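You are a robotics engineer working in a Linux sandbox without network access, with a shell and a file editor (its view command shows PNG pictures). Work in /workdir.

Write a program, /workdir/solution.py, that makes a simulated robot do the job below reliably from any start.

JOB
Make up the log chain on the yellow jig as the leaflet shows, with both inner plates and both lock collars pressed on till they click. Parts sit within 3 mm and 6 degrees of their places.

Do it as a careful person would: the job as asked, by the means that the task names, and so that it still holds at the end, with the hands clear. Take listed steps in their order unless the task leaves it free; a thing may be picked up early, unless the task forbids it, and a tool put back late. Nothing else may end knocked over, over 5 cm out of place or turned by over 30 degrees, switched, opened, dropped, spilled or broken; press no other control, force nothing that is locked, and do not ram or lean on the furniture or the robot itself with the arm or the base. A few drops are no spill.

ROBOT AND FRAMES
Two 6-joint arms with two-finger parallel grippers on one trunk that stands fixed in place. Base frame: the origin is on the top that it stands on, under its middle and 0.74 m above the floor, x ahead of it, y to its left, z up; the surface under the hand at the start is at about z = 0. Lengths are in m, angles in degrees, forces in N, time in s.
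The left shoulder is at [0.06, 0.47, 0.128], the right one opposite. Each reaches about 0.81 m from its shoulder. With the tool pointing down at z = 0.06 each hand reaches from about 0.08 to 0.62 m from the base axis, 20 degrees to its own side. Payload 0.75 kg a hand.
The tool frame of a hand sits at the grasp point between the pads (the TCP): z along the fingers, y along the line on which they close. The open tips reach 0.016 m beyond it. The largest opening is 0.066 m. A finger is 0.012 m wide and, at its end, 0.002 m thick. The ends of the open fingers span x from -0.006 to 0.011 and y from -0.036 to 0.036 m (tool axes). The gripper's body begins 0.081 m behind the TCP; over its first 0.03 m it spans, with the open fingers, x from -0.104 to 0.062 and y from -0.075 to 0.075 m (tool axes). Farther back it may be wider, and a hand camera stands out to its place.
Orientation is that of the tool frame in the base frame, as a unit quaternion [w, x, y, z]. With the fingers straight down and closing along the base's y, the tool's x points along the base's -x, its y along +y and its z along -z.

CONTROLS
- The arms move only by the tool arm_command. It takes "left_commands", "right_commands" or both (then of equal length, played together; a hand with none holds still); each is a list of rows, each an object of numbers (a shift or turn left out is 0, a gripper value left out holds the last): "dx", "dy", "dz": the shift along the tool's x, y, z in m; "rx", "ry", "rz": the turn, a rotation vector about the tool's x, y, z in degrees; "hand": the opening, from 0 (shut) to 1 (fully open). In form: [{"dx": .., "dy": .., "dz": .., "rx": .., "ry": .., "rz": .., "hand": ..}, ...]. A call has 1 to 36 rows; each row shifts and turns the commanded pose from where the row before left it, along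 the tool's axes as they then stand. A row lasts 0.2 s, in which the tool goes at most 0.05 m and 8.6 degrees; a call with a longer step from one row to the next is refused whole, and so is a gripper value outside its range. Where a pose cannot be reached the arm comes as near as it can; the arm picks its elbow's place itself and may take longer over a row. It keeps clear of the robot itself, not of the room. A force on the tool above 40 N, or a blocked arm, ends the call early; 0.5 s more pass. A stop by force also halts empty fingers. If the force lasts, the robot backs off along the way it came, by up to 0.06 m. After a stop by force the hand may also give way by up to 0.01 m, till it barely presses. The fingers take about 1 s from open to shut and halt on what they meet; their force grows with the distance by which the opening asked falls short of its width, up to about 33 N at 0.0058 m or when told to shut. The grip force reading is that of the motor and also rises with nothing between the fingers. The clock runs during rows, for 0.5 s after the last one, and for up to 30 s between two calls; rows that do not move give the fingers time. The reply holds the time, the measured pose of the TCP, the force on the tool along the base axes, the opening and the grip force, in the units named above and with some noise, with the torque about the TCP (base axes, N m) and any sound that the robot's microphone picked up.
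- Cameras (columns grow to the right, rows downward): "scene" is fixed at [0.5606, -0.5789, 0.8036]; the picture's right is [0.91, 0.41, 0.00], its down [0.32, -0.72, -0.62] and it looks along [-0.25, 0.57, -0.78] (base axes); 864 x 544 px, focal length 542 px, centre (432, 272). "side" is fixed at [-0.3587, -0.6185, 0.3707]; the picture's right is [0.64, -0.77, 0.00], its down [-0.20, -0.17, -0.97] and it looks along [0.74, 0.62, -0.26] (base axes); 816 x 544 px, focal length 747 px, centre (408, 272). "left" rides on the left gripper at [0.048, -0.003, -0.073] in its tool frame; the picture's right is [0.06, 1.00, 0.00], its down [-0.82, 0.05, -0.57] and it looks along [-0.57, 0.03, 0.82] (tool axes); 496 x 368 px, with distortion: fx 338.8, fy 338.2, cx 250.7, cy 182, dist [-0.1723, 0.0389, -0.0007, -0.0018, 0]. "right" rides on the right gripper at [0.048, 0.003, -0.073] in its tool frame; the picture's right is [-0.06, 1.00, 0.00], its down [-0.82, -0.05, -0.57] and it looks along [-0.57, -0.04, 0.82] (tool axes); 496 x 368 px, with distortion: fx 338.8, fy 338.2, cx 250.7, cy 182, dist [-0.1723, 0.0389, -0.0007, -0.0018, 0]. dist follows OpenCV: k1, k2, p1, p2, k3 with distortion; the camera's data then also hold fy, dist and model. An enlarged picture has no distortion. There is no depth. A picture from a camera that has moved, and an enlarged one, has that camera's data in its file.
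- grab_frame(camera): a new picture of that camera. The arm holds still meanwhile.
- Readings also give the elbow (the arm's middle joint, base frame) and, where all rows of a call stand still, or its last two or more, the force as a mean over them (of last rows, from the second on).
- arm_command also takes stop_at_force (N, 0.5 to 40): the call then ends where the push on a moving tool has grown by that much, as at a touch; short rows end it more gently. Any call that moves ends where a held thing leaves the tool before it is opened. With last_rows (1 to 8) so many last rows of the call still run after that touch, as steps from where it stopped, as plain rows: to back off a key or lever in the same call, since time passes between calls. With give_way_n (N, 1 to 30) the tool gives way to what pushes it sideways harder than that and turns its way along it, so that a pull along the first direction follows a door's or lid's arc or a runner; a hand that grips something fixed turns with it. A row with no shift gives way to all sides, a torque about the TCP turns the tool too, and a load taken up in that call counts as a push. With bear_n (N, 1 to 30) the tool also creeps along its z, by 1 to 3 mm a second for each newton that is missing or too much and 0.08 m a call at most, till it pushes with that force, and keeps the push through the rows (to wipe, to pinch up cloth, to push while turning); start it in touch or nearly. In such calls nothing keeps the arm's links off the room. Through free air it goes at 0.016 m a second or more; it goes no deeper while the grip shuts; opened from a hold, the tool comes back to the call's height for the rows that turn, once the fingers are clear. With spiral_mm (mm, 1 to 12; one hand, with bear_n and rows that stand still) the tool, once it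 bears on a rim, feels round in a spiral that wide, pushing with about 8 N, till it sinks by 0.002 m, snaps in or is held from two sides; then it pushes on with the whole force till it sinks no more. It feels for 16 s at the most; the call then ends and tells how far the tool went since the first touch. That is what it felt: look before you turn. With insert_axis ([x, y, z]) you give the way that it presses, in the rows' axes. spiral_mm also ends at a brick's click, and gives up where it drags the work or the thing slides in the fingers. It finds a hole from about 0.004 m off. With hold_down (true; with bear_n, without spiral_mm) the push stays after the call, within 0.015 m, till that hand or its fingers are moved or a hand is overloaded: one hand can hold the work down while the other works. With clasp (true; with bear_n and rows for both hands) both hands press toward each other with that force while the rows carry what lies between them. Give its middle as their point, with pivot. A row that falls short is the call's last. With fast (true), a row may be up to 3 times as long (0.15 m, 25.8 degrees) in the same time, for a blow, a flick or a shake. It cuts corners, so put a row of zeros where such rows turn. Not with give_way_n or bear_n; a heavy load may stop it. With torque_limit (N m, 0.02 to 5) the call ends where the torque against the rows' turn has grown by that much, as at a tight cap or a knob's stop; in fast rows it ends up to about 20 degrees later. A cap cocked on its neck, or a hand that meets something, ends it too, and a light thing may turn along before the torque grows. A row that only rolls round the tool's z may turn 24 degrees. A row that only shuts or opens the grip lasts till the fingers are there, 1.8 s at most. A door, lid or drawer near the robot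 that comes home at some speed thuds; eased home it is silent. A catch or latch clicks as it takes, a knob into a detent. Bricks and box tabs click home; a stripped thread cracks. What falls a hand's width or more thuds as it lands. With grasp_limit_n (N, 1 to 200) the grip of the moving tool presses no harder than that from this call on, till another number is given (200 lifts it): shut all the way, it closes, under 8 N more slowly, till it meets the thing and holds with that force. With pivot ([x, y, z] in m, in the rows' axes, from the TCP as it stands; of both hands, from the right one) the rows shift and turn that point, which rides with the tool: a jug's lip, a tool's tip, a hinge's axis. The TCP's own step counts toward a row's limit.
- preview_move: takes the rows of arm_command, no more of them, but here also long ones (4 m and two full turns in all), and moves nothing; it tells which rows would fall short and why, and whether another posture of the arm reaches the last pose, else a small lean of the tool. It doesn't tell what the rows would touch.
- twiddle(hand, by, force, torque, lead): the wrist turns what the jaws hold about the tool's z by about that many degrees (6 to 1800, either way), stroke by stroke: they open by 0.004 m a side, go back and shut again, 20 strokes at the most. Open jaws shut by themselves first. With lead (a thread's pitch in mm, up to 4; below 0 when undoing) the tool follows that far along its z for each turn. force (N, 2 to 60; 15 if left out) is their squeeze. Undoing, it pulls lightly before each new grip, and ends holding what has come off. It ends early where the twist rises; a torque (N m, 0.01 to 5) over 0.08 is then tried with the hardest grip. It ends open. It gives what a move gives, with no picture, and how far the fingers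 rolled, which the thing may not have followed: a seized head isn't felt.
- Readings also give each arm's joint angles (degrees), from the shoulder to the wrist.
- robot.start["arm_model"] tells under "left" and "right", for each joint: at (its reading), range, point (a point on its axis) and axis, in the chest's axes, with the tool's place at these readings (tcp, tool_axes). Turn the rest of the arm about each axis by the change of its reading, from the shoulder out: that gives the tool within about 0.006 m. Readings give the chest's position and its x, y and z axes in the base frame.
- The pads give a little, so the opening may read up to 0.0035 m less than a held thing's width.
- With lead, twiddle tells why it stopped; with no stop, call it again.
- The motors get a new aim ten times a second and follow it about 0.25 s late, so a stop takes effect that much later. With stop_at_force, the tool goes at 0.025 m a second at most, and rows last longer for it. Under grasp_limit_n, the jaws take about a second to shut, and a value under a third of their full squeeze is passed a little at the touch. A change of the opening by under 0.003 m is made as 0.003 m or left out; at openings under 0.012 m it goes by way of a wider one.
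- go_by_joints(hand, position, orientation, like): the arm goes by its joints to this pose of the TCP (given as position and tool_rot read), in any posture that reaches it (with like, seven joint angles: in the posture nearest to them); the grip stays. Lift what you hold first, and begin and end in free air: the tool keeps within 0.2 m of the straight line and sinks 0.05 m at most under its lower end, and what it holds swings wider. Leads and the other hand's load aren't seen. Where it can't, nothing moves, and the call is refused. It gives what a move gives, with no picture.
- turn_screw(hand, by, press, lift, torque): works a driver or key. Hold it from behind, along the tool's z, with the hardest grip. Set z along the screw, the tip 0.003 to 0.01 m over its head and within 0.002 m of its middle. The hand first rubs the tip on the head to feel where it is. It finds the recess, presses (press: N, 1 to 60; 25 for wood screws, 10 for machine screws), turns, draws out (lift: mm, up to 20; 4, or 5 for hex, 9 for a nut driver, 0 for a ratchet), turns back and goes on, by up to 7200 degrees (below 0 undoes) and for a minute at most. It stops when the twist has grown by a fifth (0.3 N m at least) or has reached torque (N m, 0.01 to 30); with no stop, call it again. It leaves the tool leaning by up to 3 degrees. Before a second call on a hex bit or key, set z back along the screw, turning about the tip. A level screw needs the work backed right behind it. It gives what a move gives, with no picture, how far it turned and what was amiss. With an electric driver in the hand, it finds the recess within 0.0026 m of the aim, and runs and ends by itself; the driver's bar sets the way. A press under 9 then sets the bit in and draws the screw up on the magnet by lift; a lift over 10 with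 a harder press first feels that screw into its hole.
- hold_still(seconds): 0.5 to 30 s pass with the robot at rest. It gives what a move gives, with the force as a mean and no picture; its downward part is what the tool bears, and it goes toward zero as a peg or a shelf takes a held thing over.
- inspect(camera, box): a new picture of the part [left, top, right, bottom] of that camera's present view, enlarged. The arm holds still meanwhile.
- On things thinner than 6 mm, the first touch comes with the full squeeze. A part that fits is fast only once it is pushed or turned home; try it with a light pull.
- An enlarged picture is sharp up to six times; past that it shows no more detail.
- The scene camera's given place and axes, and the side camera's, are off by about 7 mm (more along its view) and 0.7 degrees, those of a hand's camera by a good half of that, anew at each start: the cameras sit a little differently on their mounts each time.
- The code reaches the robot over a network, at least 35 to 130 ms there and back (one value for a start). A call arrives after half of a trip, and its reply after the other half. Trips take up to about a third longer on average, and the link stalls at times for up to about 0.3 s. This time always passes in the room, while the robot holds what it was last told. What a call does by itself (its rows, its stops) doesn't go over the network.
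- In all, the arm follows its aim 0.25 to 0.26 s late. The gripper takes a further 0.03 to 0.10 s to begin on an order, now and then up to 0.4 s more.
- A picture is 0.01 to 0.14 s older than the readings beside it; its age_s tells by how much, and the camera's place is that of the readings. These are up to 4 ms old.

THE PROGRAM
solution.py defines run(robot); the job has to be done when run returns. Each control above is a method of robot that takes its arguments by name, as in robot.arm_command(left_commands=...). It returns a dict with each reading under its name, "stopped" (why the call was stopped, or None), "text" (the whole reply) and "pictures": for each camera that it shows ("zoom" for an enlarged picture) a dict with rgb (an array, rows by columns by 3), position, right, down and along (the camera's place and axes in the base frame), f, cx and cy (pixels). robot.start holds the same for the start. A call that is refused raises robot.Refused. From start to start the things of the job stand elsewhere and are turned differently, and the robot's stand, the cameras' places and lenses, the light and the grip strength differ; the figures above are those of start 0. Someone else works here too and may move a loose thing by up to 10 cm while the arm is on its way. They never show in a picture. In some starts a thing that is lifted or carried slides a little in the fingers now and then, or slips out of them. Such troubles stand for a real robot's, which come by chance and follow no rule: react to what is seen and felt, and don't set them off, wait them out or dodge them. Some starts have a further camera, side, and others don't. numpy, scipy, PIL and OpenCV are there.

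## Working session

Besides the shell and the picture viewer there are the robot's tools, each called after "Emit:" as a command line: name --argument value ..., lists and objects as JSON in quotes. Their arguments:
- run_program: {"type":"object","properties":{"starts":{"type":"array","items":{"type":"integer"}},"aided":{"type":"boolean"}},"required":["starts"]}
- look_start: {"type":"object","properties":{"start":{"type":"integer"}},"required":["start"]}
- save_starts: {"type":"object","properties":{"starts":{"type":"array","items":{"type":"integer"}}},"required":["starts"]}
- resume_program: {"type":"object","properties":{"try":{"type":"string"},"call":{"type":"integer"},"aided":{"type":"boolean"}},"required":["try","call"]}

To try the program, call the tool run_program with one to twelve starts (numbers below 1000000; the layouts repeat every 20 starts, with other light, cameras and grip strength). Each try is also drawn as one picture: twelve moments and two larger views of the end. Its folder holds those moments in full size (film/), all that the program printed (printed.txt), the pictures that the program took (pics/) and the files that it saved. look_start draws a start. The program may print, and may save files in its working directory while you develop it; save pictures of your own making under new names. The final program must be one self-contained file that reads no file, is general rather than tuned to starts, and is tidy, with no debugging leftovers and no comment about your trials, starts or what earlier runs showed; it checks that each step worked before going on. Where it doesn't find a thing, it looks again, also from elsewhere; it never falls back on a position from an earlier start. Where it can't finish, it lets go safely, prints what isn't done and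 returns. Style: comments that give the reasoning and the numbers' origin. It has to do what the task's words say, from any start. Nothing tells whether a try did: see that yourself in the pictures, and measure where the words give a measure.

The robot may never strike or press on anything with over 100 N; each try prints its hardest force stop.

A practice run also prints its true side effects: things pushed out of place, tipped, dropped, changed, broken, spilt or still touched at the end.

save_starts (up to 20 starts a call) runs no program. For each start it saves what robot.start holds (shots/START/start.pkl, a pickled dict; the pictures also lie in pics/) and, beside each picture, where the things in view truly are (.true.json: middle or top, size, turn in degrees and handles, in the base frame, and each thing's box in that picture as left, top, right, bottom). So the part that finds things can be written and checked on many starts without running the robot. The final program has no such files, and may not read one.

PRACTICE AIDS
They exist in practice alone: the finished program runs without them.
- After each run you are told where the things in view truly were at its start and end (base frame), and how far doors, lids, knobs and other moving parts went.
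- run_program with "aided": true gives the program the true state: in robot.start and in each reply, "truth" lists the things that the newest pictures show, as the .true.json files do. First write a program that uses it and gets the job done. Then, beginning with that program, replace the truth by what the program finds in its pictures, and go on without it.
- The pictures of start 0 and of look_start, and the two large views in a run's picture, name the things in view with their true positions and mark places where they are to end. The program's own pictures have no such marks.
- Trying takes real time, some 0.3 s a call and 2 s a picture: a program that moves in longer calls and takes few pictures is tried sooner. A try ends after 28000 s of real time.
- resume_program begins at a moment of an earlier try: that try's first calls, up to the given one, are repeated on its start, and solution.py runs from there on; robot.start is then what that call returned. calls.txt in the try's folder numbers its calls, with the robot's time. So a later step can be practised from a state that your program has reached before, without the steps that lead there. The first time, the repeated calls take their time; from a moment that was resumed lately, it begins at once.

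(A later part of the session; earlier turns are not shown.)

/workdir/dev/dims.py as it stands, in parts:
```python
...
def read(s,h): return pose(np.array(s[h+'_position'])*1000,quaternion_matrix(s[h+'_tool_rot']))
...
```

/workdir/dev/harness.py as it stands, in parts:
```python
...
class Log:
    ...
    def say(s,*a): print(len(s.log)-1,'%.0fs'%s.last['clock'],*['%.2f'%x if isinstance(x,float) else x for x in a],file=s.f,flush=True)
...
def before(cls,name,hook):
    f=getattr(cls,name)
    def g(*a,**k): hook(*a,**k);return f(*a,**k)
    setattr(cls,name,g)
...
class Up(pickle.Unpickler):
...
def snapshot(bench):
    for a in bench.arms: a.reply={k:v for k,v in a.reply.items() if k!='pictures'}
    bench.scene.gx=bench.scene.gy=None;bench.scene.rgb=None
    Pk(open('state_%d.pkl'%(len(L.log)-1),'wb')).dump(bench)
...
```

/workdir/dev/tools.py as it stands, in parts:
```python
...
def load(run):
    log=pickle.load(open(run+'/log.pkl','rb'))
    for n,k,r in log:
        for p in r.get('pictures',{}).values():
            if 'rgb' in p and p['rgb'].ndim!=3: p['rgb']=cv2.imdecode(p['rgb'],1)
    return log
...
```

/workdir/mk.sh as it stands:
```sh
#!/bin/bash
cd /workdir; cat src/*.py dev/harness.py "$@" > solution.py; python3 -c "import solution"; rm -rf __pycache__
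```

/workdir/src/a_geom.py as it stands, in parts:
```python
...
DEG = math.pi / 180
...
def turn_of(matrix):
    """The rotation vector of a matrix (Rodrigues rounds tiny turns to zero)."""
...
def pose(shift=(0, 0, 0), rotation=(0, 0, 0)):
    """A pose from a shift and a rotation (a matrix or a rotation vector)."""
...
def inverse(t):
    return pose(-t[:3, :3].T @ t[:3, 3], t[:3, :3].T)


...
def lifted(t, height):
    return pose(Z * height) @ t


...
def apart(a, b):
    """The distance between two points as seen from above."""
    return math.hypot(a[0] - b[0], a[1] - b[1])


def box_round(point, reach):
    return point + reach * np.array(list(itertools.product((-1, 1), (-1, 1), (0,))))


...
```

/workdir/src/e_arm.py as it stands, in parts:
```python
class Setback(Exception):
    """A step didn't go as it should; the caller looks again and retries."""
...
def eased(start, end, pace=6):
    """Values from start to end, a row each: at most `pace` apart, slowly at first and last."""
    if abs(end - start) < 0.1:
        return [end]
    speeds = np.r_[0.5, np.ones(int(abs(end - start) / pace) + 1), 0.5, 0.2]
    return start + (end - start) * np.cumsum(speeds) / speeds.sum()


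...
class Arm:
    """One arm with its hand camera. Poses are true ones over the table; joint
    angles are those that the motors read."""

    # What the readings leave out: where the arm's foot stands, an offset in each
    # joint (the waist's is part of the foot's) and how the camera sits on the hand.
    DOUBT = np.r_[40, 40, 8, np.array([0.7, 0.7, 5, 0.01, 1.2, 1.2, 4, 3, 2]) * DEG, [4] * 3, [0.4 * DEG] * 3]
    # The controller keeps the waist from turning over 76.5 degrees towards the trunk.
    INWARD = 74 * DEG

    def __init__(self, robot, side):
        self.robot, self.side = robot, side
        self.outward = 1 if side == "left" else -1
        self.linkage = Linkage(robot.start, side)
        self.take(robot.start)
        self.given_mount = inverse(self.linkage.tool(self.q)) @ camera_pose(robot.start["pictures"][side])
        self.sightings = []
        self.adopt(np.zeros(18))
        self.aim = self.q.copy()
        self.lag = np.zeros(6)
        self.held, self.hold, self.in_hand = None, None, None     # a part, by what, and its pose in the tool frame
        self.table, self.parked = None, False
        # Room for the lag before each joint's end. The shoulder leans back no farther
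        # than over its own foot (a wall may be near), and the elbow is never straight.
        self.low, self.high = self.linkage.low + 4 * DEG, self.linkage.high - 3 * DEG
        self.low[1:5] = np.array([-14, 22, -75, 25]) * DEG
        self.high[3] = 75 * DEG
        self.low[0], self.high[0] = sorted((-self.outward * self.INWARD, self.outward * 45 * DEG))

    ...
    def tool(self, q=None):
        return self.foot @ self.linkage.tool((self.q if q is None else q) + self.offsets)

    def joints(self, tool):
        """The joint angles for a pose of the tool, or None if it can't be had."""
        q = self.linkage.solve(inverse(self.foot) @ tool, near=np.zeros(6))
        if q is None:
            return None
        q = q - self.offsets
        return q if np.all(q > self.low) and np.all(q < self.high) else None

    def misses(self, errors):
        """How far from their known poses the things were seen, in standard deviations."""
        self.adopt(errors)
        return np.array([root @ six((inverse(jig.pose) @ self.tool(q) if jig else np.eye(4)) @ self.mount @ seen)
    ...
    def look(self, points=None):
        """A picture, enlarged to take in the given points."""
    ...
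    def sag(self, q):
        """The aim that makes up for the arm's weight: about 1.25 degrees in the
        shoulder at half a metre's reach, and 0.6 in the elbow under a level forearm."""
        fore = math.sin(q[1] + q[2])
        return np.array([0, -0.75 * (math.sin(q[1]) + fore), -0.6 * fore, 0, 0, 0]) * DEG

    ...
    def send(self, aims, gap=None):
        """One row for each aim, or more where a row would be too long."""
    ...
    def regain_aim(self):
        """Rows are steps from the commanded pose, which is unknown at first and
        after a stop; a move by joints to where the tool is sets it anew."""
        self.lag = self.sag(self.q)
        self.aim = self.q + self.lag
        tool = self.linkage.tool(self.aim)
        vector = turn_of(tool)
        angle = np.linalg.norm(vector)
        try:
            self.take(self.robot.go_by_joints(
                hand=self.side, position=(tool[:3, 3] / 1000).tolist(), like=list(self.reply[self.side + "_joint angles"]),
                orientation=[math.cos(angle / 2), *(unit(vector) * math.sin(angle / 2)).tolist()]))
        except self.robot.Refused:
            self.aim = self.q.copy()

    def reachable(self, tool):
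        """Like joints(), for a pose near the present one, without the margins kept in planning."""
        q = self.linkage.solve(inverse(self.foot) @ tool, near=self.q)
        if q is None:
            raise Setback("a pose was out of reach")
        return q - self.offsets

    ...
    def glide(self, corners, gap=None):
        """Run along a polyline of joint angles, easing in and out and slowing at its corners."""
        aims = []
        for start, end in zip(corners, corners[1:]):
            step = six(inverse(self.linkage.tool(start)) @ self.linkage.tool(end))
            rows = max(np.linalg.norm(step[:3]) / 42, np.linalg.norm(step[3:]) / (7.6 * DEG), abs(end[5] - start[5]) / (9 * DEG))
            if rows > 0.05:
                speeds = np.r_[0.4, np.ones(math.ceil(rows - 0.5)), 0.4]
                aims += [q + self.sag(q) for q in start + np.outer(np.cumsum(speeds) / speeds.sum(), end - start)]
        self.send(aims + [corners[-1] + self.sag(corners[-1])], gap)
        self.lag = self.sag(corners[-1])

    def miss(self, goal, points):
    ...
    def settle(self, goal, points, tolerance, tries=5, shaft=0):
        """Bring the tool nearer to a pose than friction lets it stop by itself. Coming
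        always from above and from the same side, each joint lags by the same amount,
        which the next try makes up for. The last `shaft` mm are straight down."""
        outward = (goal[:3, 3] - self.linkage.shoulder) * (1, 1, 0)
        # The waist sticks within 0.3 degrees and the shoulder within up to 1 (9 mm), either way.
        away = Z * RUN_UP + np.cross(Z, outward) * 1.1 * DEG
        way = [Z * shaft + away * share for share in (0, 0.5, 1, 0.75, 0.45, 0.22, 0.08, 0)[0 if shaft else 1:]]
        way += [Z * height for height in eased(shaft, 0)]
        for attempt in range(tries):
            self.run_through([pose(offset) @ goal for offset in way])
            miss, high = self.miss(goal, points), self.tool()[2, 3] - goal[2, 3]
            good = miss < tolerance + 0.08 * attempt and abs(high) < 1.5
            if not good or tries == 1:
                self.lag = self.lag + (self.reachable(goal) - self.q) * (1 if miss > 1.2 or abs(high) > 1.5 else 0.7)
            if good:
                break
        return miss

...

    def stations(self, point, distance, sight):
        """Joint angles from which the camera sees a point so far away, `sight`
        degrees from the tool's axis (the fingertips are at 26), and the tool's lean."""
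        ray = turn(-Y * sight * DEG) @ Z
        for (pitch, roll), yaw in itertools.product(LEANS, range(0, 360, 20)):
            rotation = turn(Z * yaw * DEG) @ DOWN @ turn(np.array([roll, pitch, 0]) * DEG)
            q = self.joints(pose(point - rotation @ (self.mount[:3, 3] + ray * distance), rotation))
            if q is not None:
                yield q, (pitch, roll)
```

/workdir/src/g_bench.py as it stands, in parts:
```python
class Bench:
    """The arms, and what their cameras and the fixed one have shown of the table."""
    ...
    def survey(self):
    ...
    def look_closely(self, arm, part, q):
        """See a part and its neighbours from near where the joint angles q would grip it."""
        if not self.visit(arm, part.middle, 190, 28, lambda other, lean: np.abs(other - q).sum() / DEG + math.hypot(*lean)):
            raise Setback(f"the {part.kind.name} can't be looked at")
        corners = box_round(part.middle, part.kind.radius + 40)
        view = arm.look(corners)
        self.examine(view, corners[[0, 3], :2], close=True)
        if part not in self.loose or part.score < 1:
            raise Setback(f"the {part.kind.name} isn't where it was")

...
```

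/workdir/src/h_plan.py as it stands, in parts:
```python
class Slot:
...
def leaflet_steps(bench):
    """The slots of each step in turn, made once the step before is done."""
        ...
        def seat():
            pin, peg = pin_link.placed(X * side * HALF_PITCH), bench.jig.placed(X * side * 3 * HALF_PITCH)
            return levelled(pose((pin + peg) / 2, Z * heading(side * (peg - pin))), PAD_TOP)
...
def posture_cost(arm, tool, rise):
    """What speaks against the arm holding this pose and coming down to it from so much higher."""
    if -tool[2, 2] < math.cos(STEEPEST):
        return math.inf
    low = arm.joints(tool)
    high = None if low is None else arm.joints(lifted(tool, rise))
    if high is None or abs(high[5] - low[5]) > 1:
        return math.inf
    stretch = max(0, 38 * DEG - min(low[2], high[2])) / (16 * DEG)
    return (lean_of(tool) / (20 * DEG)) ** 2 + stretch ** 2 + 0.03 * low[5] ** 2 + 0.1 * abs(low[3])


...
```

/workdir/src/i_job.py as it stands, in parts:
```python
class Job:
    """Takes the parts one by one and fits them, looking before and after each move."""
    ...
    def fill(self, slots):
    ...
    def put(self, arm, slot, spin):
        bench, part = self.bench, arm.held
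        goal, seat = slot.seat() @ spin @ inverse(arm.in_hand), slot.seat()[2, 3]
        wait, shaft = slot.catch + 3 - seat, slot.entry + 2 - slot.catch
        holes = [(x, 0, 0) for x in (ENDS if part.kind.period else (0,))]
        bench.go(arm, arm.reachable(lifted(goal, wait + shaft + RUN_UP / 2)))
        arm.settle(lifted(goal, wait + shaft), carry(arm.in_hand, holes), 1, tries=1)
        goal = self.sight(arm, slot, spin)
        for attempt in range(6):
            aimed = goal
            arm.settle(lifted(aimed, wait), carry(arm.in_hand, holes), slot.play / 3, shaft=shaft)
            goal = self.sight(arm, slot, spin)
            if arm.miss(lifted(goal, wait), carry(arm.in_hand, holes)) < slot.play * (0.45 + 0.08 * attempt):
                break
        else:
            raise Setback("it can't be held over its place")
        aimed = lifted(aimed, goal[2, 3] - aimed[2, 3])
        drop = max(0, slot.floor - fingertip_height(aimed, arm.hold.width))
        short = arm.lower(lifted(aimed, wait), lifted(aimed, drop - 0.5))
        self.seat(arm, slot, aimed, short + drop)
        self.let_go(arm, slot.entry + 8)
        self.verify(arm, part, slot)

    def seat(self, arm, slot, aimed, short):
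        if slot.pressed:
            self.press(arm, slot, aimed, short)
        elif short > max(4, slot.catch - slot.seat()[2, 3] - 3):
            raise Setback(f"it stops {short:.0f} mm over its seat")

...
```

```bash
cd /workdir && sed -n 70,110p runs/015_start8/trace.txt | cut -c1-220; cat runs/015_start8/printed.txt | head -20; python3 - <<'EOF'
import pickle
log=pickle.load(open('/workdir/runs/015_start8/log.pkl','rb'))
for i in (80,91,92): print(i,log[i][0],list(log[i][2].keys()));print(log[i][2]['text'][:1500]);print()
for i,(n,k,r) in enumerate(log):
    if r.get('stopped'): print(i,n,r['stopped'],r['text'][:400])
EOF
```

```text
153 284s  chain 0.69 [] drift [ 0.52 -0.04 -0.09] [ 0.08 -0.01 -0.11]
153 284s  sight off [ 0.76 -1.5  16.37  1.12 -1.51 15.63]
155 290s  settle 0.38
156 290s  in hand 0.71 [ 5.2   0.13 15.76] [ -0.29  -0.1  -57.29] gap 31.50
156 290s  chain 0.68 [] drift [ 0.29 -0.07  0.14] [-0.02  0.01 -0.08]
156 290s  sight off [ 0.26 -0.68  7.54  0.15 -0.68  7.52]
157 293s  settle 0.08
158 293s  in hand 0.74 [ 5.2   0.11 15.78] [ -0.3   -0.08 -57.29] gap 31.50
158 293s  chain 0.68 [] drift [0.2  0.24 0.02] [-0.04 -0.03 -0.04]
158 293s  sight off [-0.38 -0.78  6.54 -0.39 -0.78  6.63]
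161 302s  settle 0.27
162 302s  in hand 0.74 [ 5.2   0.12 15.77] [ -0.29  -0.09 -57.29] gap 31.50
162 302s  chain 0.68 [] drift [0.32 0.52 0.11] [-0.05  0.03 -0.07]
162 302s  sight off [-0.56 -0.87  7.07 -0.64 -0.87  6.69]
164 309s  settle 0.22
165 309s  in hand 0.73 [ 5.21  0.13 15.73] [ -0.28  -0.1  -57.29] gap 31.50
165 309s  chain 0.68 [] drift [ 0.29 -0.05 -0.08] [-0.01 -0.03 -0.07]
165 309s  sight off [-0.18 -0.28  8.49 -0.16 -0.28  8.09]
168 312s  lower short 0.53 miss 0.51 F [-0.7  2.3  4. ]
168 312s !!! setback it stops 5 mm over its seat
169 314s === advance pin link 1
169 314s placing (np.float64(0.66), array([355.,  23.,  12.]))
171 318s  settle 1.82
172 318s  in hand 0.74 [ 5.14  0.15 15.81] [ -0.26  -0.11 -57.3 ] gap 31.50
172 318s  chain 0.68 [] drift [ 0.33 -0.12  0.21] [ 0.06  0.04 -0.1 ]
172 318s  sight off [ 0.34 -1.05 17.05  1.   -1.06 16.14]
174 321s   ## stopped in row 5 (left hand): the held thing left the tool; the commanded pose is now the measured one []
175 323s !!! setback stopped in row 5 (left hand): the held thing left the tool; the commanded pose is now the measured one
176 326s === advance pin link 1
244 464s !!! setback no pin link is to be seen
244 464s === advance pin link 1
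312 594s !!! setback no pin link is to be seen
312 594s === advance pin link 1
380 724s !!! setback no pin link is to be seen
380 724s === advance pin link 1
448 861s !!! setback no pin link is to be seen
448 861s === advance pin link 1
pin link: it stops 6 mm over its seat
pin link: it stops 5 mm over its seat
pin link: it stops 4 mm over its seat
pin link: it stops 5 mm over its seat
pin link: it stops 5 mm over its seat
pin link: stopped in row 5 (left hand): the held thing left the tool; the commanded pose is now the measured one
pin link: no pin link is to be seen
pin link: no pin link is to be seen
pin link: no pin link is to be seen
pin link: no pin link is to be seen
pin link: no pin link is to be seen
real 2024 cpu 354
Traceback (most recent call last):
  File "solution.py", line 1882, in run
    try: main(L)
         ~~~~^^^
80 inspect ['stopped', 'text', '2.75 times; it has an f, cx and cy of its own', 'truth', 'pictures']
2.75 times; it has an f, cx and cy of its own

91 arm_command ['stopped', 'text', 'clock', 'left_position', 'left_tool_rot', 'left_force', 'left_mean force', 'left_wrist_torque', 'left_gripper_width', 'left_grasp_force', 'left_joint angles', 'left_elbow', 'right_position', 'right_tool_rot', 'right_force', 'right_mean force', 'right_wrist_torque', 'right_gripper_width', 'right_grasp_force', 'right_joint angles', 'right_elbow', "left joints allow a turn about the tool's z of", 'chest position', 'chest axes', 'truth', 'pictures']
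clock: 180.2
left_position: [0.2327, 0.1227, 0.0186]
left_tool_rot: [0.017, 0.675, 0.737, -0.029]
left_force: [-0.5, 2.4, 9.6]
left_mean force: [-0.76, 2.39, 10.37]
left_wrist_torque: [0.04, 0.13, -0.05]
left_gripper_width: 0.0315
left_grasp_force: 32.8
left_joint angles: [62.3, 15.9, 0.0, 111.6, 3.1, 49.6, -24.7]
left_elbow: [0.1252, 0.3469, 0.4001]
right_position: [0.3317, -0.4697, 0.2094]
right_tool_rot: [0.004, 0.001, 1.0, -0.002]
right_force: [-0.6, 0.9, 0.7]
right_mean force: [-0.31, 0.12, -0.27]
right_wrist_torque: [-0.02, 0.0, -0.04]
right_gripper_width: 0.066
right_grasp_force: 0.0
right_joint angles: [0.2, -16.6, 0.0, 111.1, -0.2, 85.1, 0.3]
right_elbow: [0.031, -0.4697, 0.433]
left joints allow a turn about the tool's z of: [150.0, -200.0]
chest position: [0.0001, 0.0, 0.128]
chest axes: [[1.0, 0.0, 0.0001], [0.0, 1.0, 0.0], [-0.0001, 0.0, 1.0]]

92 arm_command ['stopped', 'text', 'clock', 'left_position', 'left_tool_rot', 'left_force', 'left_wrist_torque', 'left_gripper_width', 'left_grasp_force', 'left_joint angles', 'left_elbow', 'right_position', 'right_tool_rot', 'right_force', 'right_wrist_torque', 'right_gripper_width', 'right_grasp_force', 'right_joint angles', 'right_elbow', "left joints allow a turn about the tool's z of", 'chest position', 'chest axes', 'truth', 'pictures']
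clock: 182.0
left_position: [0.2316, 0.1261, 0.0405]
left_tool_rot: [0.016, 0.675, 0.737, -0.026]
left_force: [0.6, -0.8, -5.5]
left_wrist_torque: [-0.05, -0.02, -0.05]
left_gripper_width: 0.0315
left_grasp_force: 32.1
left_joint angles: [62.3, 13.0, 0.0, 110.8, 2.8, 53.5, -24.4]
left_elbow: [0.118, 0.3591, 0.4071]
right_position: [0.3317, -0.4697, 0.2094]
right_tool_rot: [0.003, 0.001, 1.0, -0.002]
right_force: [0.2, -0.7, -0.8]
right_wrist_torque: [0.0, 0.01, -0.04]
right_gripper_width: 0.066
right_grasp_force: 0.0
right_joint angles: [0.2, -16.6, 0.0, 111.1, -0.2, 85.1, 0.3]
right_elbow: [0.031, -0.4697, 0.433]
left joints allow a turn about the tool's z of: [150.0, -200.0]
chest position: [0.0001, 0.0, 0.128]
chest axes: [[1.0, 0.0, 0.0], [0.0, 1.0, 0.0], [0.0, 0.0, 1.0]]

174 arm_command stopped in row 5 (left hand): the held thing left the tool; the commanded pose is now the measured one clock: 322.6
left_position: [0.3517, 0.0188, 0.0455]
left_tool_rot: [0.008, 0.7, 0.714, -0.031]
left_force: [-0.5, -1.0, -1.1]
left_wrist_torque: [-0.02, -0.02, 0.04]
left_gripper_width: 0.0
left_grasp_force: 25.7
left_joint angles: [55.9, 40.6, 0.0, 63.3, 3.4, 74.6, -33.8]
left_elbow: [0.1951, 0.271, 0.317]
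right_position: [0.3318, -0.4698, 0.2093]
right_tool_rot: [0.003, 0.0, 1.0, -0.002]
right_
```

```bash
cd /workdir && python3 - <<'EOF'
import re
def sub(path,old,new):
    s=open(path).read(); assert s.count(old)==1,(path,old,s.count(old)); open(path,'w').write(s.replace(old,new))
p='src/e_arm.py'
sub(p,'''    INWARD = 74 * DEG
''','''    INWARD = 74 * DEG
    # How far friction lets each joint trail its aim.
    FRICTION = np.array([0.18, 0.7, 0.15, 0.12, 0.1, 0.4]) * DEG
''')
sub(p,'''        self.lag = np.zeros(6)
        self.held''','''        # In fine moves the aim is off by the sag, by the friction on the way down and by what experience adds.
        self.drag, self.bias = np.zeros(6), np.zeros(6)
        self.held''')
sub(p,"np.array([-14, 22, -75, 25]) * DEG","np.array([-14, 30, -75, 25]) * DEG")
sub(p,'''        self.lag = self.sag(self.q)
        self.aim = self.q + self.lag
''','''        self.aim = self.q + self.sag(self.q)
''')
sub(p,'''        if q is None:
            raise Setback("a pose was out of reach")
        return q - self.offsets

    def run_through(self, tools):
        """Lead the tool through these poses, a row each, aiming off by the lag."""
        self.send([self.reachable(tool) + self.lag for tool in tools])
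''','''        if q is None or q[2] - self.offsets[2] < 24 * DEG:           # the controller stops the elbow at 19
            raise Setback("a pose was out of reach")
        return q - self.offsets

    def aims(self, tools, rising=False):
        """The aims that lead the tool through these poses. On the way up the
        pitching joints trail on their other side, and the rest stand still."""
        drag = self.drag * (0, -1, -1, 0, -1, 0) if rising else self.drag
        return [q + self.sag(q) + drag + self.bias for q in map(self.reachable, tools)]
''')
sub(p,'''        self.lag = self.sag(corners[-1])
''','''        self.bias = np.zeros(6)
''')
s=open(p).read()
a=s.index("        way = [Z * shaft + away");b=s.index("    def stations")
s=s[:a]+'''        up = [pose(Z * shaft + away * share) @ goal for share in (0, 0.5, 1)[0 if shaft else 1:]]
        down = [pose(Z * shaft + away * share) @ goal for share in (0.75, 0.45, 0.22, 0.08, 0)]
        down += [lifted(goal, height) for height in eased(shaft, 0)]
        q = self.reachable(goal)
        self.drag = self.FRICTION * np.tanh((q - self.reachable(up[-1])) / (0.3 * DEG))
        for attempt in range(tries):
            self.send(self.aims(up, rising=True) + self.aims(down))
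            miss, high = self.miss(goal, points), self.tool()[2, 3] - goal[2, 3]
            good = miss < tolerance + 0.1 * attempt and abs(high) < 2
            if not good or tries == 1:
                # A small miss is partly chance. No joint needs over 2 degrees unless something is in the way.
                self.bias = np.clip(self.bias + (q - self.q) * (1 if miss > 1.5 else 0.7), -2 * DEG, 2 * DEG)
            if good:
                break
        return miss

    def lower(self, start, goal, push=3.0):
        """Go straight down from start to goal, where it stops short aiming up to `push` mm
        deeper (about 1.2 N a mm). Returns how far above the goal the tool has stayed."""
        self.send(self.aims(lifted(goal, height) for height in eased(start[2, 3] - goal[2, 3], 0)))
        deeper = 0
        while (short := self.tool()[2, 3] - goal[2, 3]) > 0.4 and deeper < push:
            deeper = min(push, deeper + short + 0.6)
            self.send(self.aims([lifted(goal, -deeper)]))
        return short

    def rise(self, height):
        """Go straight up from where the tool is."""
        start = self.tool()
        self.send(self.aims((lifted(start, height - rest) for rest in eased(height, 0, 12)), rising=True))

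'''+s[b:]
open(p,'w').write(s)
sub('src/h_plan.py',"stretch = max(0, 38 * DEG - min(low[2], high[2])) / (16 * DEG)","stretch = max(0, 46 * DEG - min(low[2], high[2])) / (14 * DEG)")
sub('src/g_bench.py','''        if part not in self.loose or part.score < 1:
            raise''','''        if part in self.loose and part.score < 1:
            self.loose.remove(part)
        if part not in self.loose:
            raise''')
sub('src/g_bench.py','''        corners = box_round(part.middle, part.kind.radius + 40)
        view = arm.look(corners)
''','''        corners = box_round(part.middle, part.kind.radius + 40)
        view = arm.look(corners)
        part.score = min(part.score, 0.99)
''')
sub('src/i_job.py','''        self.seat(arm, slot, aimed, short + drop)''','''        self.seat(arm, slot, lifted(aimed, drop), short - 0.5)''')
sub('src/i_job.py','''        elif short > max(4, slot.catch - slot.seat()[2, 3] - 3):''','''        elif short > 3:''')
EOF
cat > dev/exp7.py <<'EOF'
RESUME=None
def main(L):
    if RESUME:
        B=Up(open(RESUME,'rb')).load()
        for a in B.arms:
            a.__dict__.setdefault('drag',np.zeros(6));a.__dict__.setdefault('bias',np.zeros(6));a.low[2]=30*DEG
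    else: B=Bench(L);B.survey()
    J=Job(B)
    for slots in leaflet_steps(B): J.fill([s for s in slots if not any(p.kind is s.kind and apart(p.pose[:3,3],s.seat()[:3,3])<10 for p in B.chain)])
def press(self,arm,slot,aimed,short):
    snapshot(self.bench);L.say('PRESS',short)
    for d in range(4,40,3):
        arm.send(arm.aims([lifted(aimed,-d)]));L.say('   push',d,'at',arm.tool()[:3,3]-aimed[:3,3],turn_of(arm.tool()@inverse(aimed))/DEG,'F',arm.force,'lag',(arm.aim-arm.q)/DEG)
        if 'click' in arm.reply['text']: L.say([l for l in arm.reply['text'].split('\n') if not l.startswith(('left','right','chest'))]);break
    arm.send(arm.aims([lifted(aimed,-d/2),aimed]))
Job.press=press
NSET=[0]
def _limit(j):
    NSET[0]+=1
    if NSET[0]>4: raise SystemExit('too many setbacks')
before(Job,'recover',_limit)
def _nosearch(*a): raise SystemExit('search')
Bench.search=_nosearch
EOF
sed -i 's/    bench.scene.gx=bench.scene.gy=None;bench.scene.rgb=None/    bench.scene.gx=bench.scene.gy=None;bench.scene.rgb=None;bench.scene.claimed=None/' dev/harness.py
./mk.sh dev/exp7.py
```

```text
(no output)
```

Emit:
run_program --starts '[0,1,2,6]' --aided true

```text
start 0: the program crashed; ended at 520 s after 289 calls; force stops 0; side effects: lc link1 is still touched; picture: runs/016_start0/film.png
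truly, at the start (base frame, m): pin link middle [0.292, 0.239, 0.029], turned 111.0 degrees; bush link middle [0.221, 0.018, 0.017], turned -17.0 degrees; chain roller middle [0.255, 0.151, 0.013], turned -65.0 degrees; chain roller middle [0.249, -0.104, 0.013], turned 117.0 degrees; brass shim middle [0.425, 0.15, 0.001], turned 105.0 degrees; bush link middle [0.456, 0.321, 0.017], turned -108.0 degrees; chain roller middle [0.461, -0.157, 0.013], turned 146.0 degrees; chain roller middle [0.171, -0.07, 0.013], turned 158.0 degrees; brass shim middle [0.276, -0.181, 0.001], turned -152.0 degrees; spur plate middle [0.428, -0.261, 0.014], turned -91.0 degrees; inner plate middle [0.195, -0.229, 0.002], turned -62.0 degrees; lock collar middle [0.439, -0.061, 0.006], turned -81.0 degrees; inner plate middle [0.355, -0.26, 0.014], turned -90.0 degrees; lock collar middle [0.461, -0.352, 0.006], turned 8.0 degrees; sanding arbor middle [0.305, -0.43, 0.061], turned -90.0 degrees; leaflet middle [0.618, -0.025, 0.133], turned -94.0 degrees
truly, at the end (base frame, m): pin link middle [0.355, -0.025, 0.041], turned 89.0 degrees; bush link middle [0.355, 0.041, 0.033], turned -89.0 degrees; chain roller middle [0.255, 0.151, 0.013], turned -65.0 degrees; chain roller middle [0.249, -0.104, 0.013], turned 117.0 degrees; brass shim middle [0.425, 0.15, 0.001], turned 105.0 degrees; bush link middle [0.355, -0.09, 0.055], turned -88.0 degrees; chain roller middle [0.461, -0.157, 0.013], turned 146.0 degrees; chain roller middle [0.171, -0.07, 0.013], turned 158.0 degrees; brass shim middle [0.276, -0.181, 0.001], turned -152.0 degrees; spur plate middle [0.428, -0.261, 0.014], turned -91.0 degrees; inner plate middle [0.195, -0.229, 0.002], turned -62.0 degrees; lock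 collar middle [0.439, -0.061, 0.006], turned -81.0 degrees; inner plate middle [0.355, -0.26, 0.014], turned -90.0 degrees; lock collar middle [0.461, -0.352, 0.006], turned 8.0 degrees; leaflet middle [0.618, -0.025, 0.133], turned -94.0 degrees; sanding arbor middle [0.305, -0.43, 0.061], turned -90.0 degrees
bush link: it stops 25 mm over its seat
bush link: it can't be held over its place
bush link: it can't be held over its place
bush link: it stops 16 mm over its seat
bush link: it stops 6 mm over its seat
real 906 cpu 68
too many setbacks

start 1: the program crashed; ended at 590 s after 331 calls; force stops 3, the hardest at 46 N; side effects: lc plate0 is still touched; picture: runs/016_start1/film.png
truly, at the start (base frame, m): pin link middle [0.17, 0.367, 0.029], turned -85.0 degrees; bush link middle [0.116, 0.106, 0.017], turned -83.0 degrees; chain roller middle [0.528, 0.332, 0.013], turned -26.0 degrees; chain roller middle [0.321, 0.28, 0.013], turned -140.0 degrees; brass shim middle [0.469, 0.213, 0.001], turned 115.0 degrees; bush link middle [0.412, 0.292, 0.017], turned 164.0 degrees; chain roller middle [0.173, 0.045, 0.013], turned -57.0 degrees; chain roller middle [0.184, 0.198, 0.013], turned 22.0 degrees; brass shim middle [0.246, -0.01, 0.001], turned -63.0 degrees; spur plate middle [0.459, -0.156, 0.014], turned -95.0 degrees; inner plate middle [0.227, -0.151, 0.002], turned -91.0 degrees; lock collar middle [0.455, 0.008, 0.006], turned 120.0 degrees; inner plate middle [0.353, -0.155, 0.014], turned -88.0 degrees; lock collar middle [0.436, -0.072, 0.006], turned 16.0 degrees; sanding arbor middle [0.305, -0.33, 0.061], turned -90.0 degrees; leaflet middle [0.643, 0.067, 0.133], turned -90.0 degrees
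truly, at the end (base frame, m): pin link middle [0.355, 0.075, 0.041], turned 89.0 degrees; bush link middle [0.355, 0.009, 0.033], turned -89.0 degrees; chain roller middle [0.354, 0.042, 0.033], turned -111.0 degrees; chain roller middle [0.354, 0.108, 0.033], turned -139.0 degrees; brass shim middle [0.469, 0.213, 0.001], turned 115.0 degrees; bush link middle [0.355, 0.141, 0.033], turned 90.0 degrees; chain roller middle [0.355, -0.024, 0.033], turned 94.0 degrees; chain roller middle [0.354, 0.174, 0.033], turned 40.0 degrees; brass shim middle [0.246, -0.01, 0.001], turned -63.0 degrees; spur plate middle [0.459, -0.156, 0.014], turned -95.0 degrees; inner plate middle [0.356, 0.01, 0.055], turned -90.0 degrees; lock collar middle [0.455, 0.008, 0.006], turned 120.0 degrees; inner plate middle [0.353, -0.155, 0.014], turned -88.0 degrees; lock collar middle [0.436, -0.072, 0.006], turned 16.0 degrees; leaflet middle [0.646, 0.066, 0.133], turned -91.0 degrees; sanding arbor middle [0.305, -0.33, 0.061], turned -90.0 degrees
pin link: stopped in row 1 (left hand): the force on the tool passed its limit at 43 N (the readings are from after the stop); the commanded pose is now the measured one
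pin link: stopped in row 1 (left hand): the force on the tool passed its limit at 46 N (the readings are from after the stop); the commanded pose is now the measured one
pin link: stopped in row 1 (left hand): the force on the tool passed its limit at 40 N (the readings are from after the stop); the commanded pose is now the measured one
bush link: it stops 19 mm over its seat
inner plate: it can't be held over its place
real 1035 cpu 70
too many setbacks

start 2: the program crashed; ended at 169 s after 90 calls; force stops 0; side effects: none; picture: runs/016_start2/film.png
truly, at the start (base frame, m): pin link middle [0.322, 0.211, 0.029], turned -139.0 degrees; bush link middle [0.44, 0.246, 0.017], turned -68.0 degrees; chain roller middle [0.425, 0.039, 0.013], turned -135.0 degrees; chain roller middle [0.25, 0.093, 0.013], turned 94.0 degrees; brass shim middle [0.184, -0.054, 0.001], turned 144.0 degrees; bush link middle [0.194, 0.267, 0.017], turned 63.0 degrees; chain roller middle [0.429, -0.167, 0.013], turned -98.0 degrees; chain roller middle [0.183, 0.073, 0.013], turned 6.0 degrees; brass shim middle [0.131, -0.014, 0.001], turned 23.0 degrees; spur plate middle [0.474, -0.257, 0.014], turned -76.0 degrees; inner plate middle [0.179, -0.258, 0.002], turned -71.0 degrees; lock collar middle [0.479, -0.058, 0.006], turned -63.0 degrees; inner plate middle [0.264, -0.265, 0.014], turned -88.0 degrees; lock collar middle [0.491, -0.142, 0.006], turned 61.0 degrees; leaflet middle [0.632, -0.004, 0.133], turned -89.0 degrees; sanding arbor middle [0.305, -0.43, 0.061], turned -90.0 degrees
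truly, at the end (base frame, m): pin link middle [0.301, 0.296, 0.029], turned -124.0 degrees; bush link middle [0.44, 0.246, 0.017], turned -68.0 degrees; chain roller middle [0.425, 0.039, 0.013], turned -135.0 degrees; chain roller middle [0.25, 0.093, 0.013], turned 94.0 degrees; brass shim middle [0.184, -0.054, 0.001], turned 144.0 degrees; bush link middle [0.194, 0.267, 0.017], turned 63.0 degrees; chain roller middle [0.429, -0.167, 0.013], turned -98.0 degrees; chain roller middle [0.183, 0.073, 0.013], turned 6.0 degrees; brass shim middle [0.131, -0.014, 0.001], turned 23.0 degrees; spur plate middle [0.474, -0.257, 0.014], turned -76.0 degrees; inner plate middle [0.179, -0.258, 0.002], turned -71.0 degrees; lock collar middle [0.479, -0.058, 0.006], turned -63.0 degrees; inner plate middle [0.264, -0.265, 0.014], turned -88.0 degrees; lock collar middle [0.491, -0.142, 0.006], turned 61.0 degrees; pilot drill middle [0.305, -0.49, 0.059], turned 90.0 degrees; sanding arbor middle [0.305, -0.43, 0.061], turned -90.0 degrees
pin link: it isn't between the fingers
pin link: the pin link isn't where it was
real 284 cpu 56
search

start 6: the program crashed; ended at 323 s after 120 calls; force stops 0; side effects: lc pins is still touched; picture: runs/016_start6/film.png
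truly, at the start (base frame, m): pin link middle [0.104, 0.093, 0.029], turned -28.0 degrees; bush link middle [0.339, 0.241, 0.017], turned -53.0 degrees; chain roller middle [0.14, -0.079, 0.013], turned -173.0 degrees; chain roller middle [0.204, 0.104, 0.013], turned 71.0 degrees; brass shim middle [0.256, -0.056, 0.001], turned 138.0 degrees; bush link middle [0.112, 0.264, 0.017], turned 175.0 degrees; chain roller middle [0.201, -0.045, 0.013], turned 158.0 degrees; chain roller middle [0.101, -0.135, 0.013], turned -173.0 degrees; brass shim middle [0.138, 0.201, 0.001], turned -44.0 degrees; spur plate middle [0.388, -0.202, 0.014], turned -89.0 degrees; inner plate middle [0.217, -0.256, 0.012], turned -118.0 degrees; lock collar middle [0.379, 0.159, 0.006], turned -137.0 degrees; inner plate middle [0.323, -0.209, 0.014], turned -92.0 degrees; lock collar middle [0.466, -0.281, 0.006], turned -86.0 degrees; sanding arbor middle [0.255, -0.38, 0.061], turned -90.0 degrees; wide washer middle [0.385, -0.4, 0.014], turned 90.0 degrees
truly, at the end (base frame, m): pin link middle [0.272, 0.05, 0.066], turned 31.0 degrees; bush link middle [0.339, 0.241, 0.017], turned -53.0 degrees; chain roller middle [0.14, -0.079, 0.013], turned -173.0 degrees; chain roller middle [0.204, 0.104, 0.013], turned 71.0 degrees; brass shim middle [0.256, -0.056, 0.001], turned 138.0 degrees; bush link middle [0.112, 0.264, 0.017], turned 175.0 degrees; chain roller middle [0.201, -0.045, 0.013], turned 158.0 degrees; chain roller middle [0.101, -0.135, 0.013], turned -173.0 degrees; brass shim middle [0.138, 0.201, 0.001], turned -44.0 degrees; spur plate middle [0.388, -0.202, 0.014], turned -89.0 degrees; inner plate middle [0.217, -0.256, 0.012], turned -118.0 degrees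; lock collar middle [0.379, 0.159, 0.006], turned -137.0 degrees; inner plate middle [0.323, -0.209, 0.014], turned -92.0 degrees; lock collar middle [0.466, -0.281, 0.006], turned -86.0 degrees; pilot drill middle [0.255, -0.44, 0.059], turned 90.0 degrees; thumb screw middle [0.255, -0.49, 0.034], turned 90.0 degrees
pin link: there is no free way
pin link: a pose was out of reach
pin link: a pose was out of reach
pin link: a pose was out of reach
pin link: a pose was out of reach
real 529 cpu 59
too many setbacks
```

```bash
cd /workdir; cut -c1-190 runs/016_start1/trace.txt | grep -v "in hand\|=== adv" | head -170
```

```text
24 35s calibrated left 18 1.60
57 84s calibrated right 18 1.52
80 103s grip 2.50 left [170. 363.  29.] lean 10 partlean 0 gap 41.60 tips 0.00 q [-53.  -2. 139.   9.  52.  28.] cpu 0.06
82 157s  close [('pin li', 0.72, 169.3, 362.0, 28.5, 0)]
82 157s grip 2.24 left [169. 362.  28.] lean 10 partlean 0 gap 41.60 tips -0.00 q [-54.  -2. 139.   9.  52.  27.] cpu 0.03
86 166s  settle 0.70
90 171s  lower short 1.21 miss 0.48 F [-5.2  4.1 32.5]
91 171s   ## stopped in row 1 (left hand): the force on the tool passed its limit at 43 N (the readings are from after the stop); the commanded pose is now the measured one []
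92 172s !!! setback stopped in row 1 (left hand): the force on the tool passed its limit at 43 N (the readings are from after the stop); the commanded pose is now the measured one
93 175s grip 2.82 left [170. 363.  28.] lean 10 partlean 0 gap 41.60 tips 0.00 q [-52.  -4. 141.   9.  52.  29.] cpu 0.05
95 177s  close [('pin li', 0.7, 169.5, 362.2, 28.5, 0)]
95 177s grip 2.70 left [169. 362.  28.] lean 10 partlean 0 gap 41.60 tips 0.00 q [-52.  -4. 141.   9.  52.  29.] cpu 0.04
98 183s  settle 0.17
102 188s  lower short 1.45 miss 0.43 F [-3.2  4.7 33.2]
103 188s   ## stopped in row 1 (left hand): the force on the tool passed its limit at 46 N (the readings are from after the stop); the commanded pose is now the measured one []
104 190s !!! setback stopped in row 1 (left hand): the force on the tool passed its limit at 46 N (the readings are from after the stop); the commanded pose is now the measured one
105 192s grip 2.96 left [170. 362.  28.] lean 10 partlean 0 gap 41.60 tips -0.00 q [-55.  -0. 138.   9.  52.  26.] cpu 0.06
107 194s  close [('pin li', 0.72, 168.6, 362.0, 28.5, 0)]
107 194s grip 3.07 left [169. 362.  29.] lean 10 partlean 0 gap 41.60 tips 0.00 q [-56.  -0. 138.   9.  52.  25.] cpu 0.07
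110 201s  settle 0.24
114 205s  lower short 1.05 miss 1.03 F [-0.7  2.3 28.1]
115 205s   ## stopped in row 1 (left hand): the force on the tool passed its limit at 40 N (the readings are from after the stop); the commanded pose is now the measured one []
116 206s !!! setback stopped in row 1 (left hand): the force on the tool passed its limit at 40 N (the readings are from after the stop); the commanded pose is now the measured one
117 209s grip 3.78 left [169. 363.  28.] lean 10 partlean 0 gap 20.90 tips 45.03 q [-59.  -7. 132.  10.  63.  37.] cpu 0.14
119 211s  close [('pin li', 0.82, 168.5, 362.0, 28.5, 0)]
119 211s grip 3.78 left [168. 362.  28.] lean 10 partlean 0 gap 20.90 tips 45.00 q [-60.  -7. 132.  10.  63.  37.] cpu 0.14
122 218s  settle 0.27
124 220s  lower short -0.14 miss 0.47 F [ 1.7 -0.9  2. ]
125 221s  gap 0 -> 10.10 33.1
127 223s placing (np.float64(0.41), array([355.,  70.,  12.]))
129 232s  settle 2.23
130 232s  chain 0.69 [] drift [-0.16 -0.7  -0.47] [ 0.18 -0.08 -0.12]
130 232s  sight off [ 4.17  5.11 13.66  0.88  5.65  6.33]
132 238s  settle 0.49
133 238s  chain 0.64 [] drift [ 0.12 -0.89 -0.17] [ 0.07 -0.12 -0.16]
133 238s  sight off [-0.17  1.58  5.98  1.41  1.62  4.  ]
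137 250s  settle 0.65
138 250s  chain 0.56 [] drift [ 0.3  -0.77 -0.12] [ 0.06 -0.02 -0.22]
138 250s  sight off [1.52 0.92 5.59 3.19 0.96 3.83]
141 259s  settle 0.61
142 259s  chain 0.61 [] drift [ 0.14 -0.82 -0.15] [ 0.12  0.01 -0.14]
142 259s  sight off [0.41 0.1  7.23 0.57 0.1  7.12]
145 262s  lower short 1.66 miss 1.15 F [0.7 1.7 9.6]
146 263s  gap 17.90 -> 18.30 0.1
149 266s  chain 0.70 [0.86] drift [ 0.26 -0.76  0.1 ] [ 0.23 -0.1   0.  ]
149 266s  verify 0.89 [0.94 0.38 0.75] [ 0.05 -0.07  0.54]
149 266s grip 0.11 left [410. 287.  19.] lean 0 partlean 0 gap 41.60 tips 0.00 q [-28.  31.  95.   3.  54. -12.] cpu 0.01
151 270s  close [('shim', 0.81, 467.9, 207.5, 1.0, 0), ('bush l', 0.63, 410.9, 286.9, 17.5, 0), ('roller', -0.26, 322.5, 275.9, 13.0, 0)]
151 270s grip 0.03 left [411. 287.  18.] lean 0 partlean 0 gap 41.60 tips 0.00 q [-28.  31.  95.   3.  55. -12.] cpu 0.01
154 277s  settle 0.47
158 281s  lower short 1.75 miss 0.84 F [-0.5  1.1 14. ]
159 282s  gap 0 -> 31.20 32.5
161 284s placing (np.float64(0.02), array([355., 136.,  16.]))
163 290s  settle 2.34
164 290s  chain 0.79 [0.] drift [ 0.46 -0.09  0.05] [-0.02 -0.04  0.05]
164 290s  sight off [ 2.51 -0.27 59.1   2.2  -0.27 59.09]
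165 293s  settle 0.64
166 293s  chain 0.80 [0.] drift [0.19 0.07 0.52] [ 0.02  0.03 -0.01]
166 293s  sight off [ 0.3  -0.21 54.58 -0.21 -0.22 54.81]
167 296s  lower short 0.40 miss 0.24 F [1.3 0.  2.4]
168 298s  gap 38.60 -> 38.20 0.7
171 301s  chain 0.67 [0.76 0.55] drift [ 0.24  0.22 -0.1 ] [ 0.01 -0.05  0.03]
171 301s  verify 0.62 [-0.2   0.24  0.4 ] [ 0.65 -0.06  0.13]
171 301s grip 5.64 left [116. 102.  18.] lean 20 partlean 0 gap 26.40 tips 23.62 q [-72.  13. 118. -24.  41.  75.] cpu 0.38
173 304s  close [('roller', 0.63, 173.2, 40.1, 13.5, 0), ('bush l', 0.73, 116.6, 101.2, 17.5, 0)]
173 304s grip 5.65 left [117. 101.  17.] lean 20 partlean 0 gap 26.40 tips 23.00 q [-72.  13. 118. -24.  41.  76.] cpu 0.25
176 311s  settle 0.55
178 313s  lower short -0.60 miss 2.11 F [ 0.2 -1.   1.5]
179 314s  gap 0 -> 16.40 33.0
181 316s placing (np.float64(1.0), array([355.,   3.,  16.]))
183 321s  settle 3.71
184 321s  chain 0.74 [0.79 0.  ] drift [1.43 0.06 0.49] [ 0.07 -0.21 -0.09]
184 321s  sight off [ 2.65  0.42 61.04  3.1   0.42 61.32]
186 327s  settle 0.63
187 327s  chain 0.71 [0.79 0.  ] drift [1.16 0.06 0.66] [ 0.07 -0.26  0.03]
187 327s  sight off [ 0.96 -0.56 56.62  2.02 -0.57 56.6 ]
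189 333s  settle 0.42
190 333s  chain 0.69 [0.8 0. ] drift [1.27 0.01 0.51] [ 0.07 -0.19 -0.  ]
190 333s  sight off [ 0.31 -0.44 54.41  0.73 -0.44 54.69]
192 337s  lower short 19.98 miss 2.68 F [-1.4  5.7 19.1]
192 337s !!! setback it stops 19 mm over its seat
193 339s placing (np.float64(1.02), array([354.,   4.,  16.]))
195 343s  settle 4.64
196 343s  chain 0.69 [0.83 0.  ] drift [ 1.24 -0.03  0.72] [ 0.04 -0.27  0.  ]
196 343s  sight off [ 1.53 -0.51 63.72  2.87 -0.53 62.07]
198 349s  settle 0.07
199 349s  chain 0.74 [0.77 0.  ] drift [ 1.07 -0.12  0.06] [-0.06 -0.05 -0.03]
199 349s  sight off [ 0.82  0.01 54.38  0.65  0.01 54.42]
201 353s  lower short 1.79 miss 0.40 F [1.1 0.9 2.8]
202 354s  gap 23.40 -> 23.40 0.2
205 358s  chain 0.66 [0.69 0.62 0.66] drift [1.08 0.14 0.7 ] [ 0.14 -0.25 -0.06]
205 358s  verify 0.63 [ 0.5  -0.05 -0.31] [-0.21 -0.36  0.49]
205 358s grip 0.01 left [185. 196.  13.] lean 0 partlean 0 gap 38 tips 13.75 q [-66.  14. 116.   2.  50.  -4.] cpu 0.06
207 361s  close [('roller', 0.74, 183.8, 193.4, 13.5, 0)]
207 361s grip 0.01 left [184. 193.  13.] lean 0 partlean 0 gap 38 tips 14.00 q [-66.  14. 116.   2.  50.  -4.] cpu 0.02
210 367s  settle 0.36
212 369s  lower short 0.36 miss 0.37 F [ 1.1 -0.7  1.6]
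213 371s  gap 0 -> 26.50 33.0
215 372s placing (np.float64(0.0), array([355., 169.,  20.]))
217 377s  settle 2.79
218 377s  chain 0.56 [0.44 0.55 0.  ] drift [-0.52  0.51  0.21] [ 0.05 -0.33  0.1 ]
218 377s  sight off [ 2.71 -0.65 54.72]
221 387s  settle 0.70
222 387s  chain 0.56 [0.   0.58 0.  ] drift [-1.15  0.67  0.81] [-0.24 -0.38 -0.1 ]
222 387s  sight off [ 0.45  0.36 33.49]
223 390s  lower short -0.17 miss 1.25 F [0.4 0.2 0.8]
224 391s  gap 35 -> 34.30 0.0
227 395s  chain 0.69 [0.61 0.59 0.67] drift [-0.61  0.21  0.3 ] [ 0.01 -0.02  0.03]
227 395s  verify 0.78 [ 0.32 -0.25 -1.98] [-0.83  0.96 -0.5 ]
227 395s grip 0.01 left [323. 276.  13.] lean 0 partlean 0 gap 38 tips 13.49 q [-37.  19. 110.   2.  51.  -6.] cpu 0.04
229 397s  close [('roller', 0.77, 320.8, 274.5, 13.5, 0)]
229 397s grip 0.01 left [321. 274.  13.] lean 0 partlean 0 gap 38 tips 14.00 q [-37.  18. 111.   3.  51.   7.] cpu 0.02
232 403s  settle 0.56
234 406s  lower short -1.00 miss 0.27 F [1.6 0.2 2.5]
235 407s  gap 0 -> 26.50 32.7
237 408s placing (np.float64(0.0), array([355., 103.,  20.]))
239 413s  settle 4.38
240 413s  chain 0.45 [0.59 0.66 0.  ] drift [-0.22  0.41  1.1 ] [-0.05 -0.15  0.24]
240 413s  sight off [ 5.37 -1.34 53.71]
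241 417s  settle 0.14
242 417s  chain 0.41 [0.51 0.   0.  ] drift [-0.24  0.17  0.58] [ 0.25 -0.04  0.28]
242 417s  sight off [-0.07  0.12 34.77]
244 420s  lower short -0.56 miss 0.35 F [ 0.9 -0.6  4. ]
245 422s  gap 35 -> 34.30 0.1
248 425s  chain 0.59 [0.67 0.63 0.64] drift [-0.43  0.06  0.57] [-0.09 -0.05 -0.01]
248 425s  verify 0.75 [-0.25 -0.14 -1.95] [-0.56  0.76  0.06]
248 425s grip 0.04 left [528. 326.  13.] lean 0 partlean 0 gap 38 tips 14.00 q [-18.  45.  67.   3.  68.  14.] cpu 0.03
250 428s  close [('roller', 0.79, 527.6, 326.4, 13.5, 0)]
250 428s grip 0.04 left [528. 326.  13.] lean 0 partlean 0 gap 38 tips 14.00 q [-18.  45.  67.   3.  68.  13.] cpu 0.02
253 435s  settle 0.47
256 438s  lower short 0.65 miss 2.10 F [-0.4  1.4  4.7]
257 439s  gap 0 -> 26.10 32.9
259 440s placing (np.float64(0.06), array([354.,  37.,  20.]))
261 447s  settle 4.76
262 447s  chain 0.55 [0.66 0.   0.  ] drift [0.67 0.11 0.97] [-0.14 -0.63  0.07]
262 447s  sight off [ 4.59 -0.61 55.05]
263 450s  settle 0.65
264 450s  chain 0.56 [0.76 0.   0.  ] drift [0.84 0.33 0.5 ] [-0.15 -0.25 -0.  ]
264 450s  sight off [ 0.19 -0.19 33.55]
265 453s  lower short -0.04 miss 0.52 F [ 1.5 -0.3  2. ]
266 454s  gap 35 -> 35.10 0.0
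269 458s  chain 0.64 [0.   0.63 0.75] drift [ 0.58  0.29 -0.05] [-0.17  0.05  0.06]
269 458s  verify 0.78 [ 0.05 -0.39 -1.42] [ 0.39  0.81 -0.58]
269 458s grip 1.26 left [173.  40.  13.] lean 10 partlean 0 gap 38 tips 14.00 q [-73.  42.  73.  -3.  74. -27.] cpu 0.07
271 462s  close [('roller', 0.61, 172.6, 39.9, 13.5, 0)]
271 462s grip 1.26 left [173.  40.  13.] lean 10 partlean 0 gap 38 tips 14.00 q [-74.  42.  73.  -3.  74. -27.] cpu 0.04
274 468s  settle 0.46
276 470s  lower short 0.16 miss 0.86 F [ 0.7 -0.5  1.7]
277 471s  gap 0 -> 26.50 32.9
279 473s placing (np.float64(0.83), array([355., -29.,  20.]))
281 480s  settle 5.02
282 480s  chain 0.84 [0.  0.  0.9] drift [ 0.82 -0.66  0.06] [-0.15 -0.12  0.02]
282 480s  sight off [ 4.46  0.04 60.06]
284 487s  settle 0.39
285 487s  chain 0.81 [0.   0.   0.46] drift [ 0.71 -0.94  0.78] [-0.05 -0.17  0.04]
285 487s  sight off [ 0.38 -0.64 32.41]
286 490s  lower short -0.59 miss 0.07 F [ 0.5 -0.2  4.3]
287 491s  gap 35 -> 34.70 0.0
290 494s  chain 0.71 [0.   0.78 0.67] drift [ 0.9  -0.97  1.02] [ 0.26 -0.1   0.04]
290 494s  verify 0.71 [ 1.03  1.   -1.17] [ 2.04 -3.08 -0.08]
290 494s grip 0.88 right [ 226. -155.    3.] lean 10 partlean 0 gap 41.60 tips 0.00 q [ 61.  21. 111.   7.  37. -33.] cpu 0.04
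293 503s  close [('inner ', 0.78, 226.0, -155.9, 2.0, 0)]
293 503s grip 0.89 right [ 226. -156.    2.] lean 10 partlean 0 gap 41.60 tips 0.00 q [ 61.  21. 111.   7.  36. -33.] cpu 0.02
296 510s  settle 0.37
300 513s  lower short 1.10 miss 0.90 F [-2.1 -4.7 15.5]
301 515s  gap 0 -> 31.20 33.2
303 516s placing (np.float64(0.3), array([354.,   4.,  47.]))
305 521s  settle 4.86
306 521s  chain 0.78 [0.43 0.   0.77] drift [ 0.11 -1.11  0.59] [0.01 0.08 0.  ]
306 521s  sight off [-3.17  2.64 26.95 -3.6   2.63 26.93]
```

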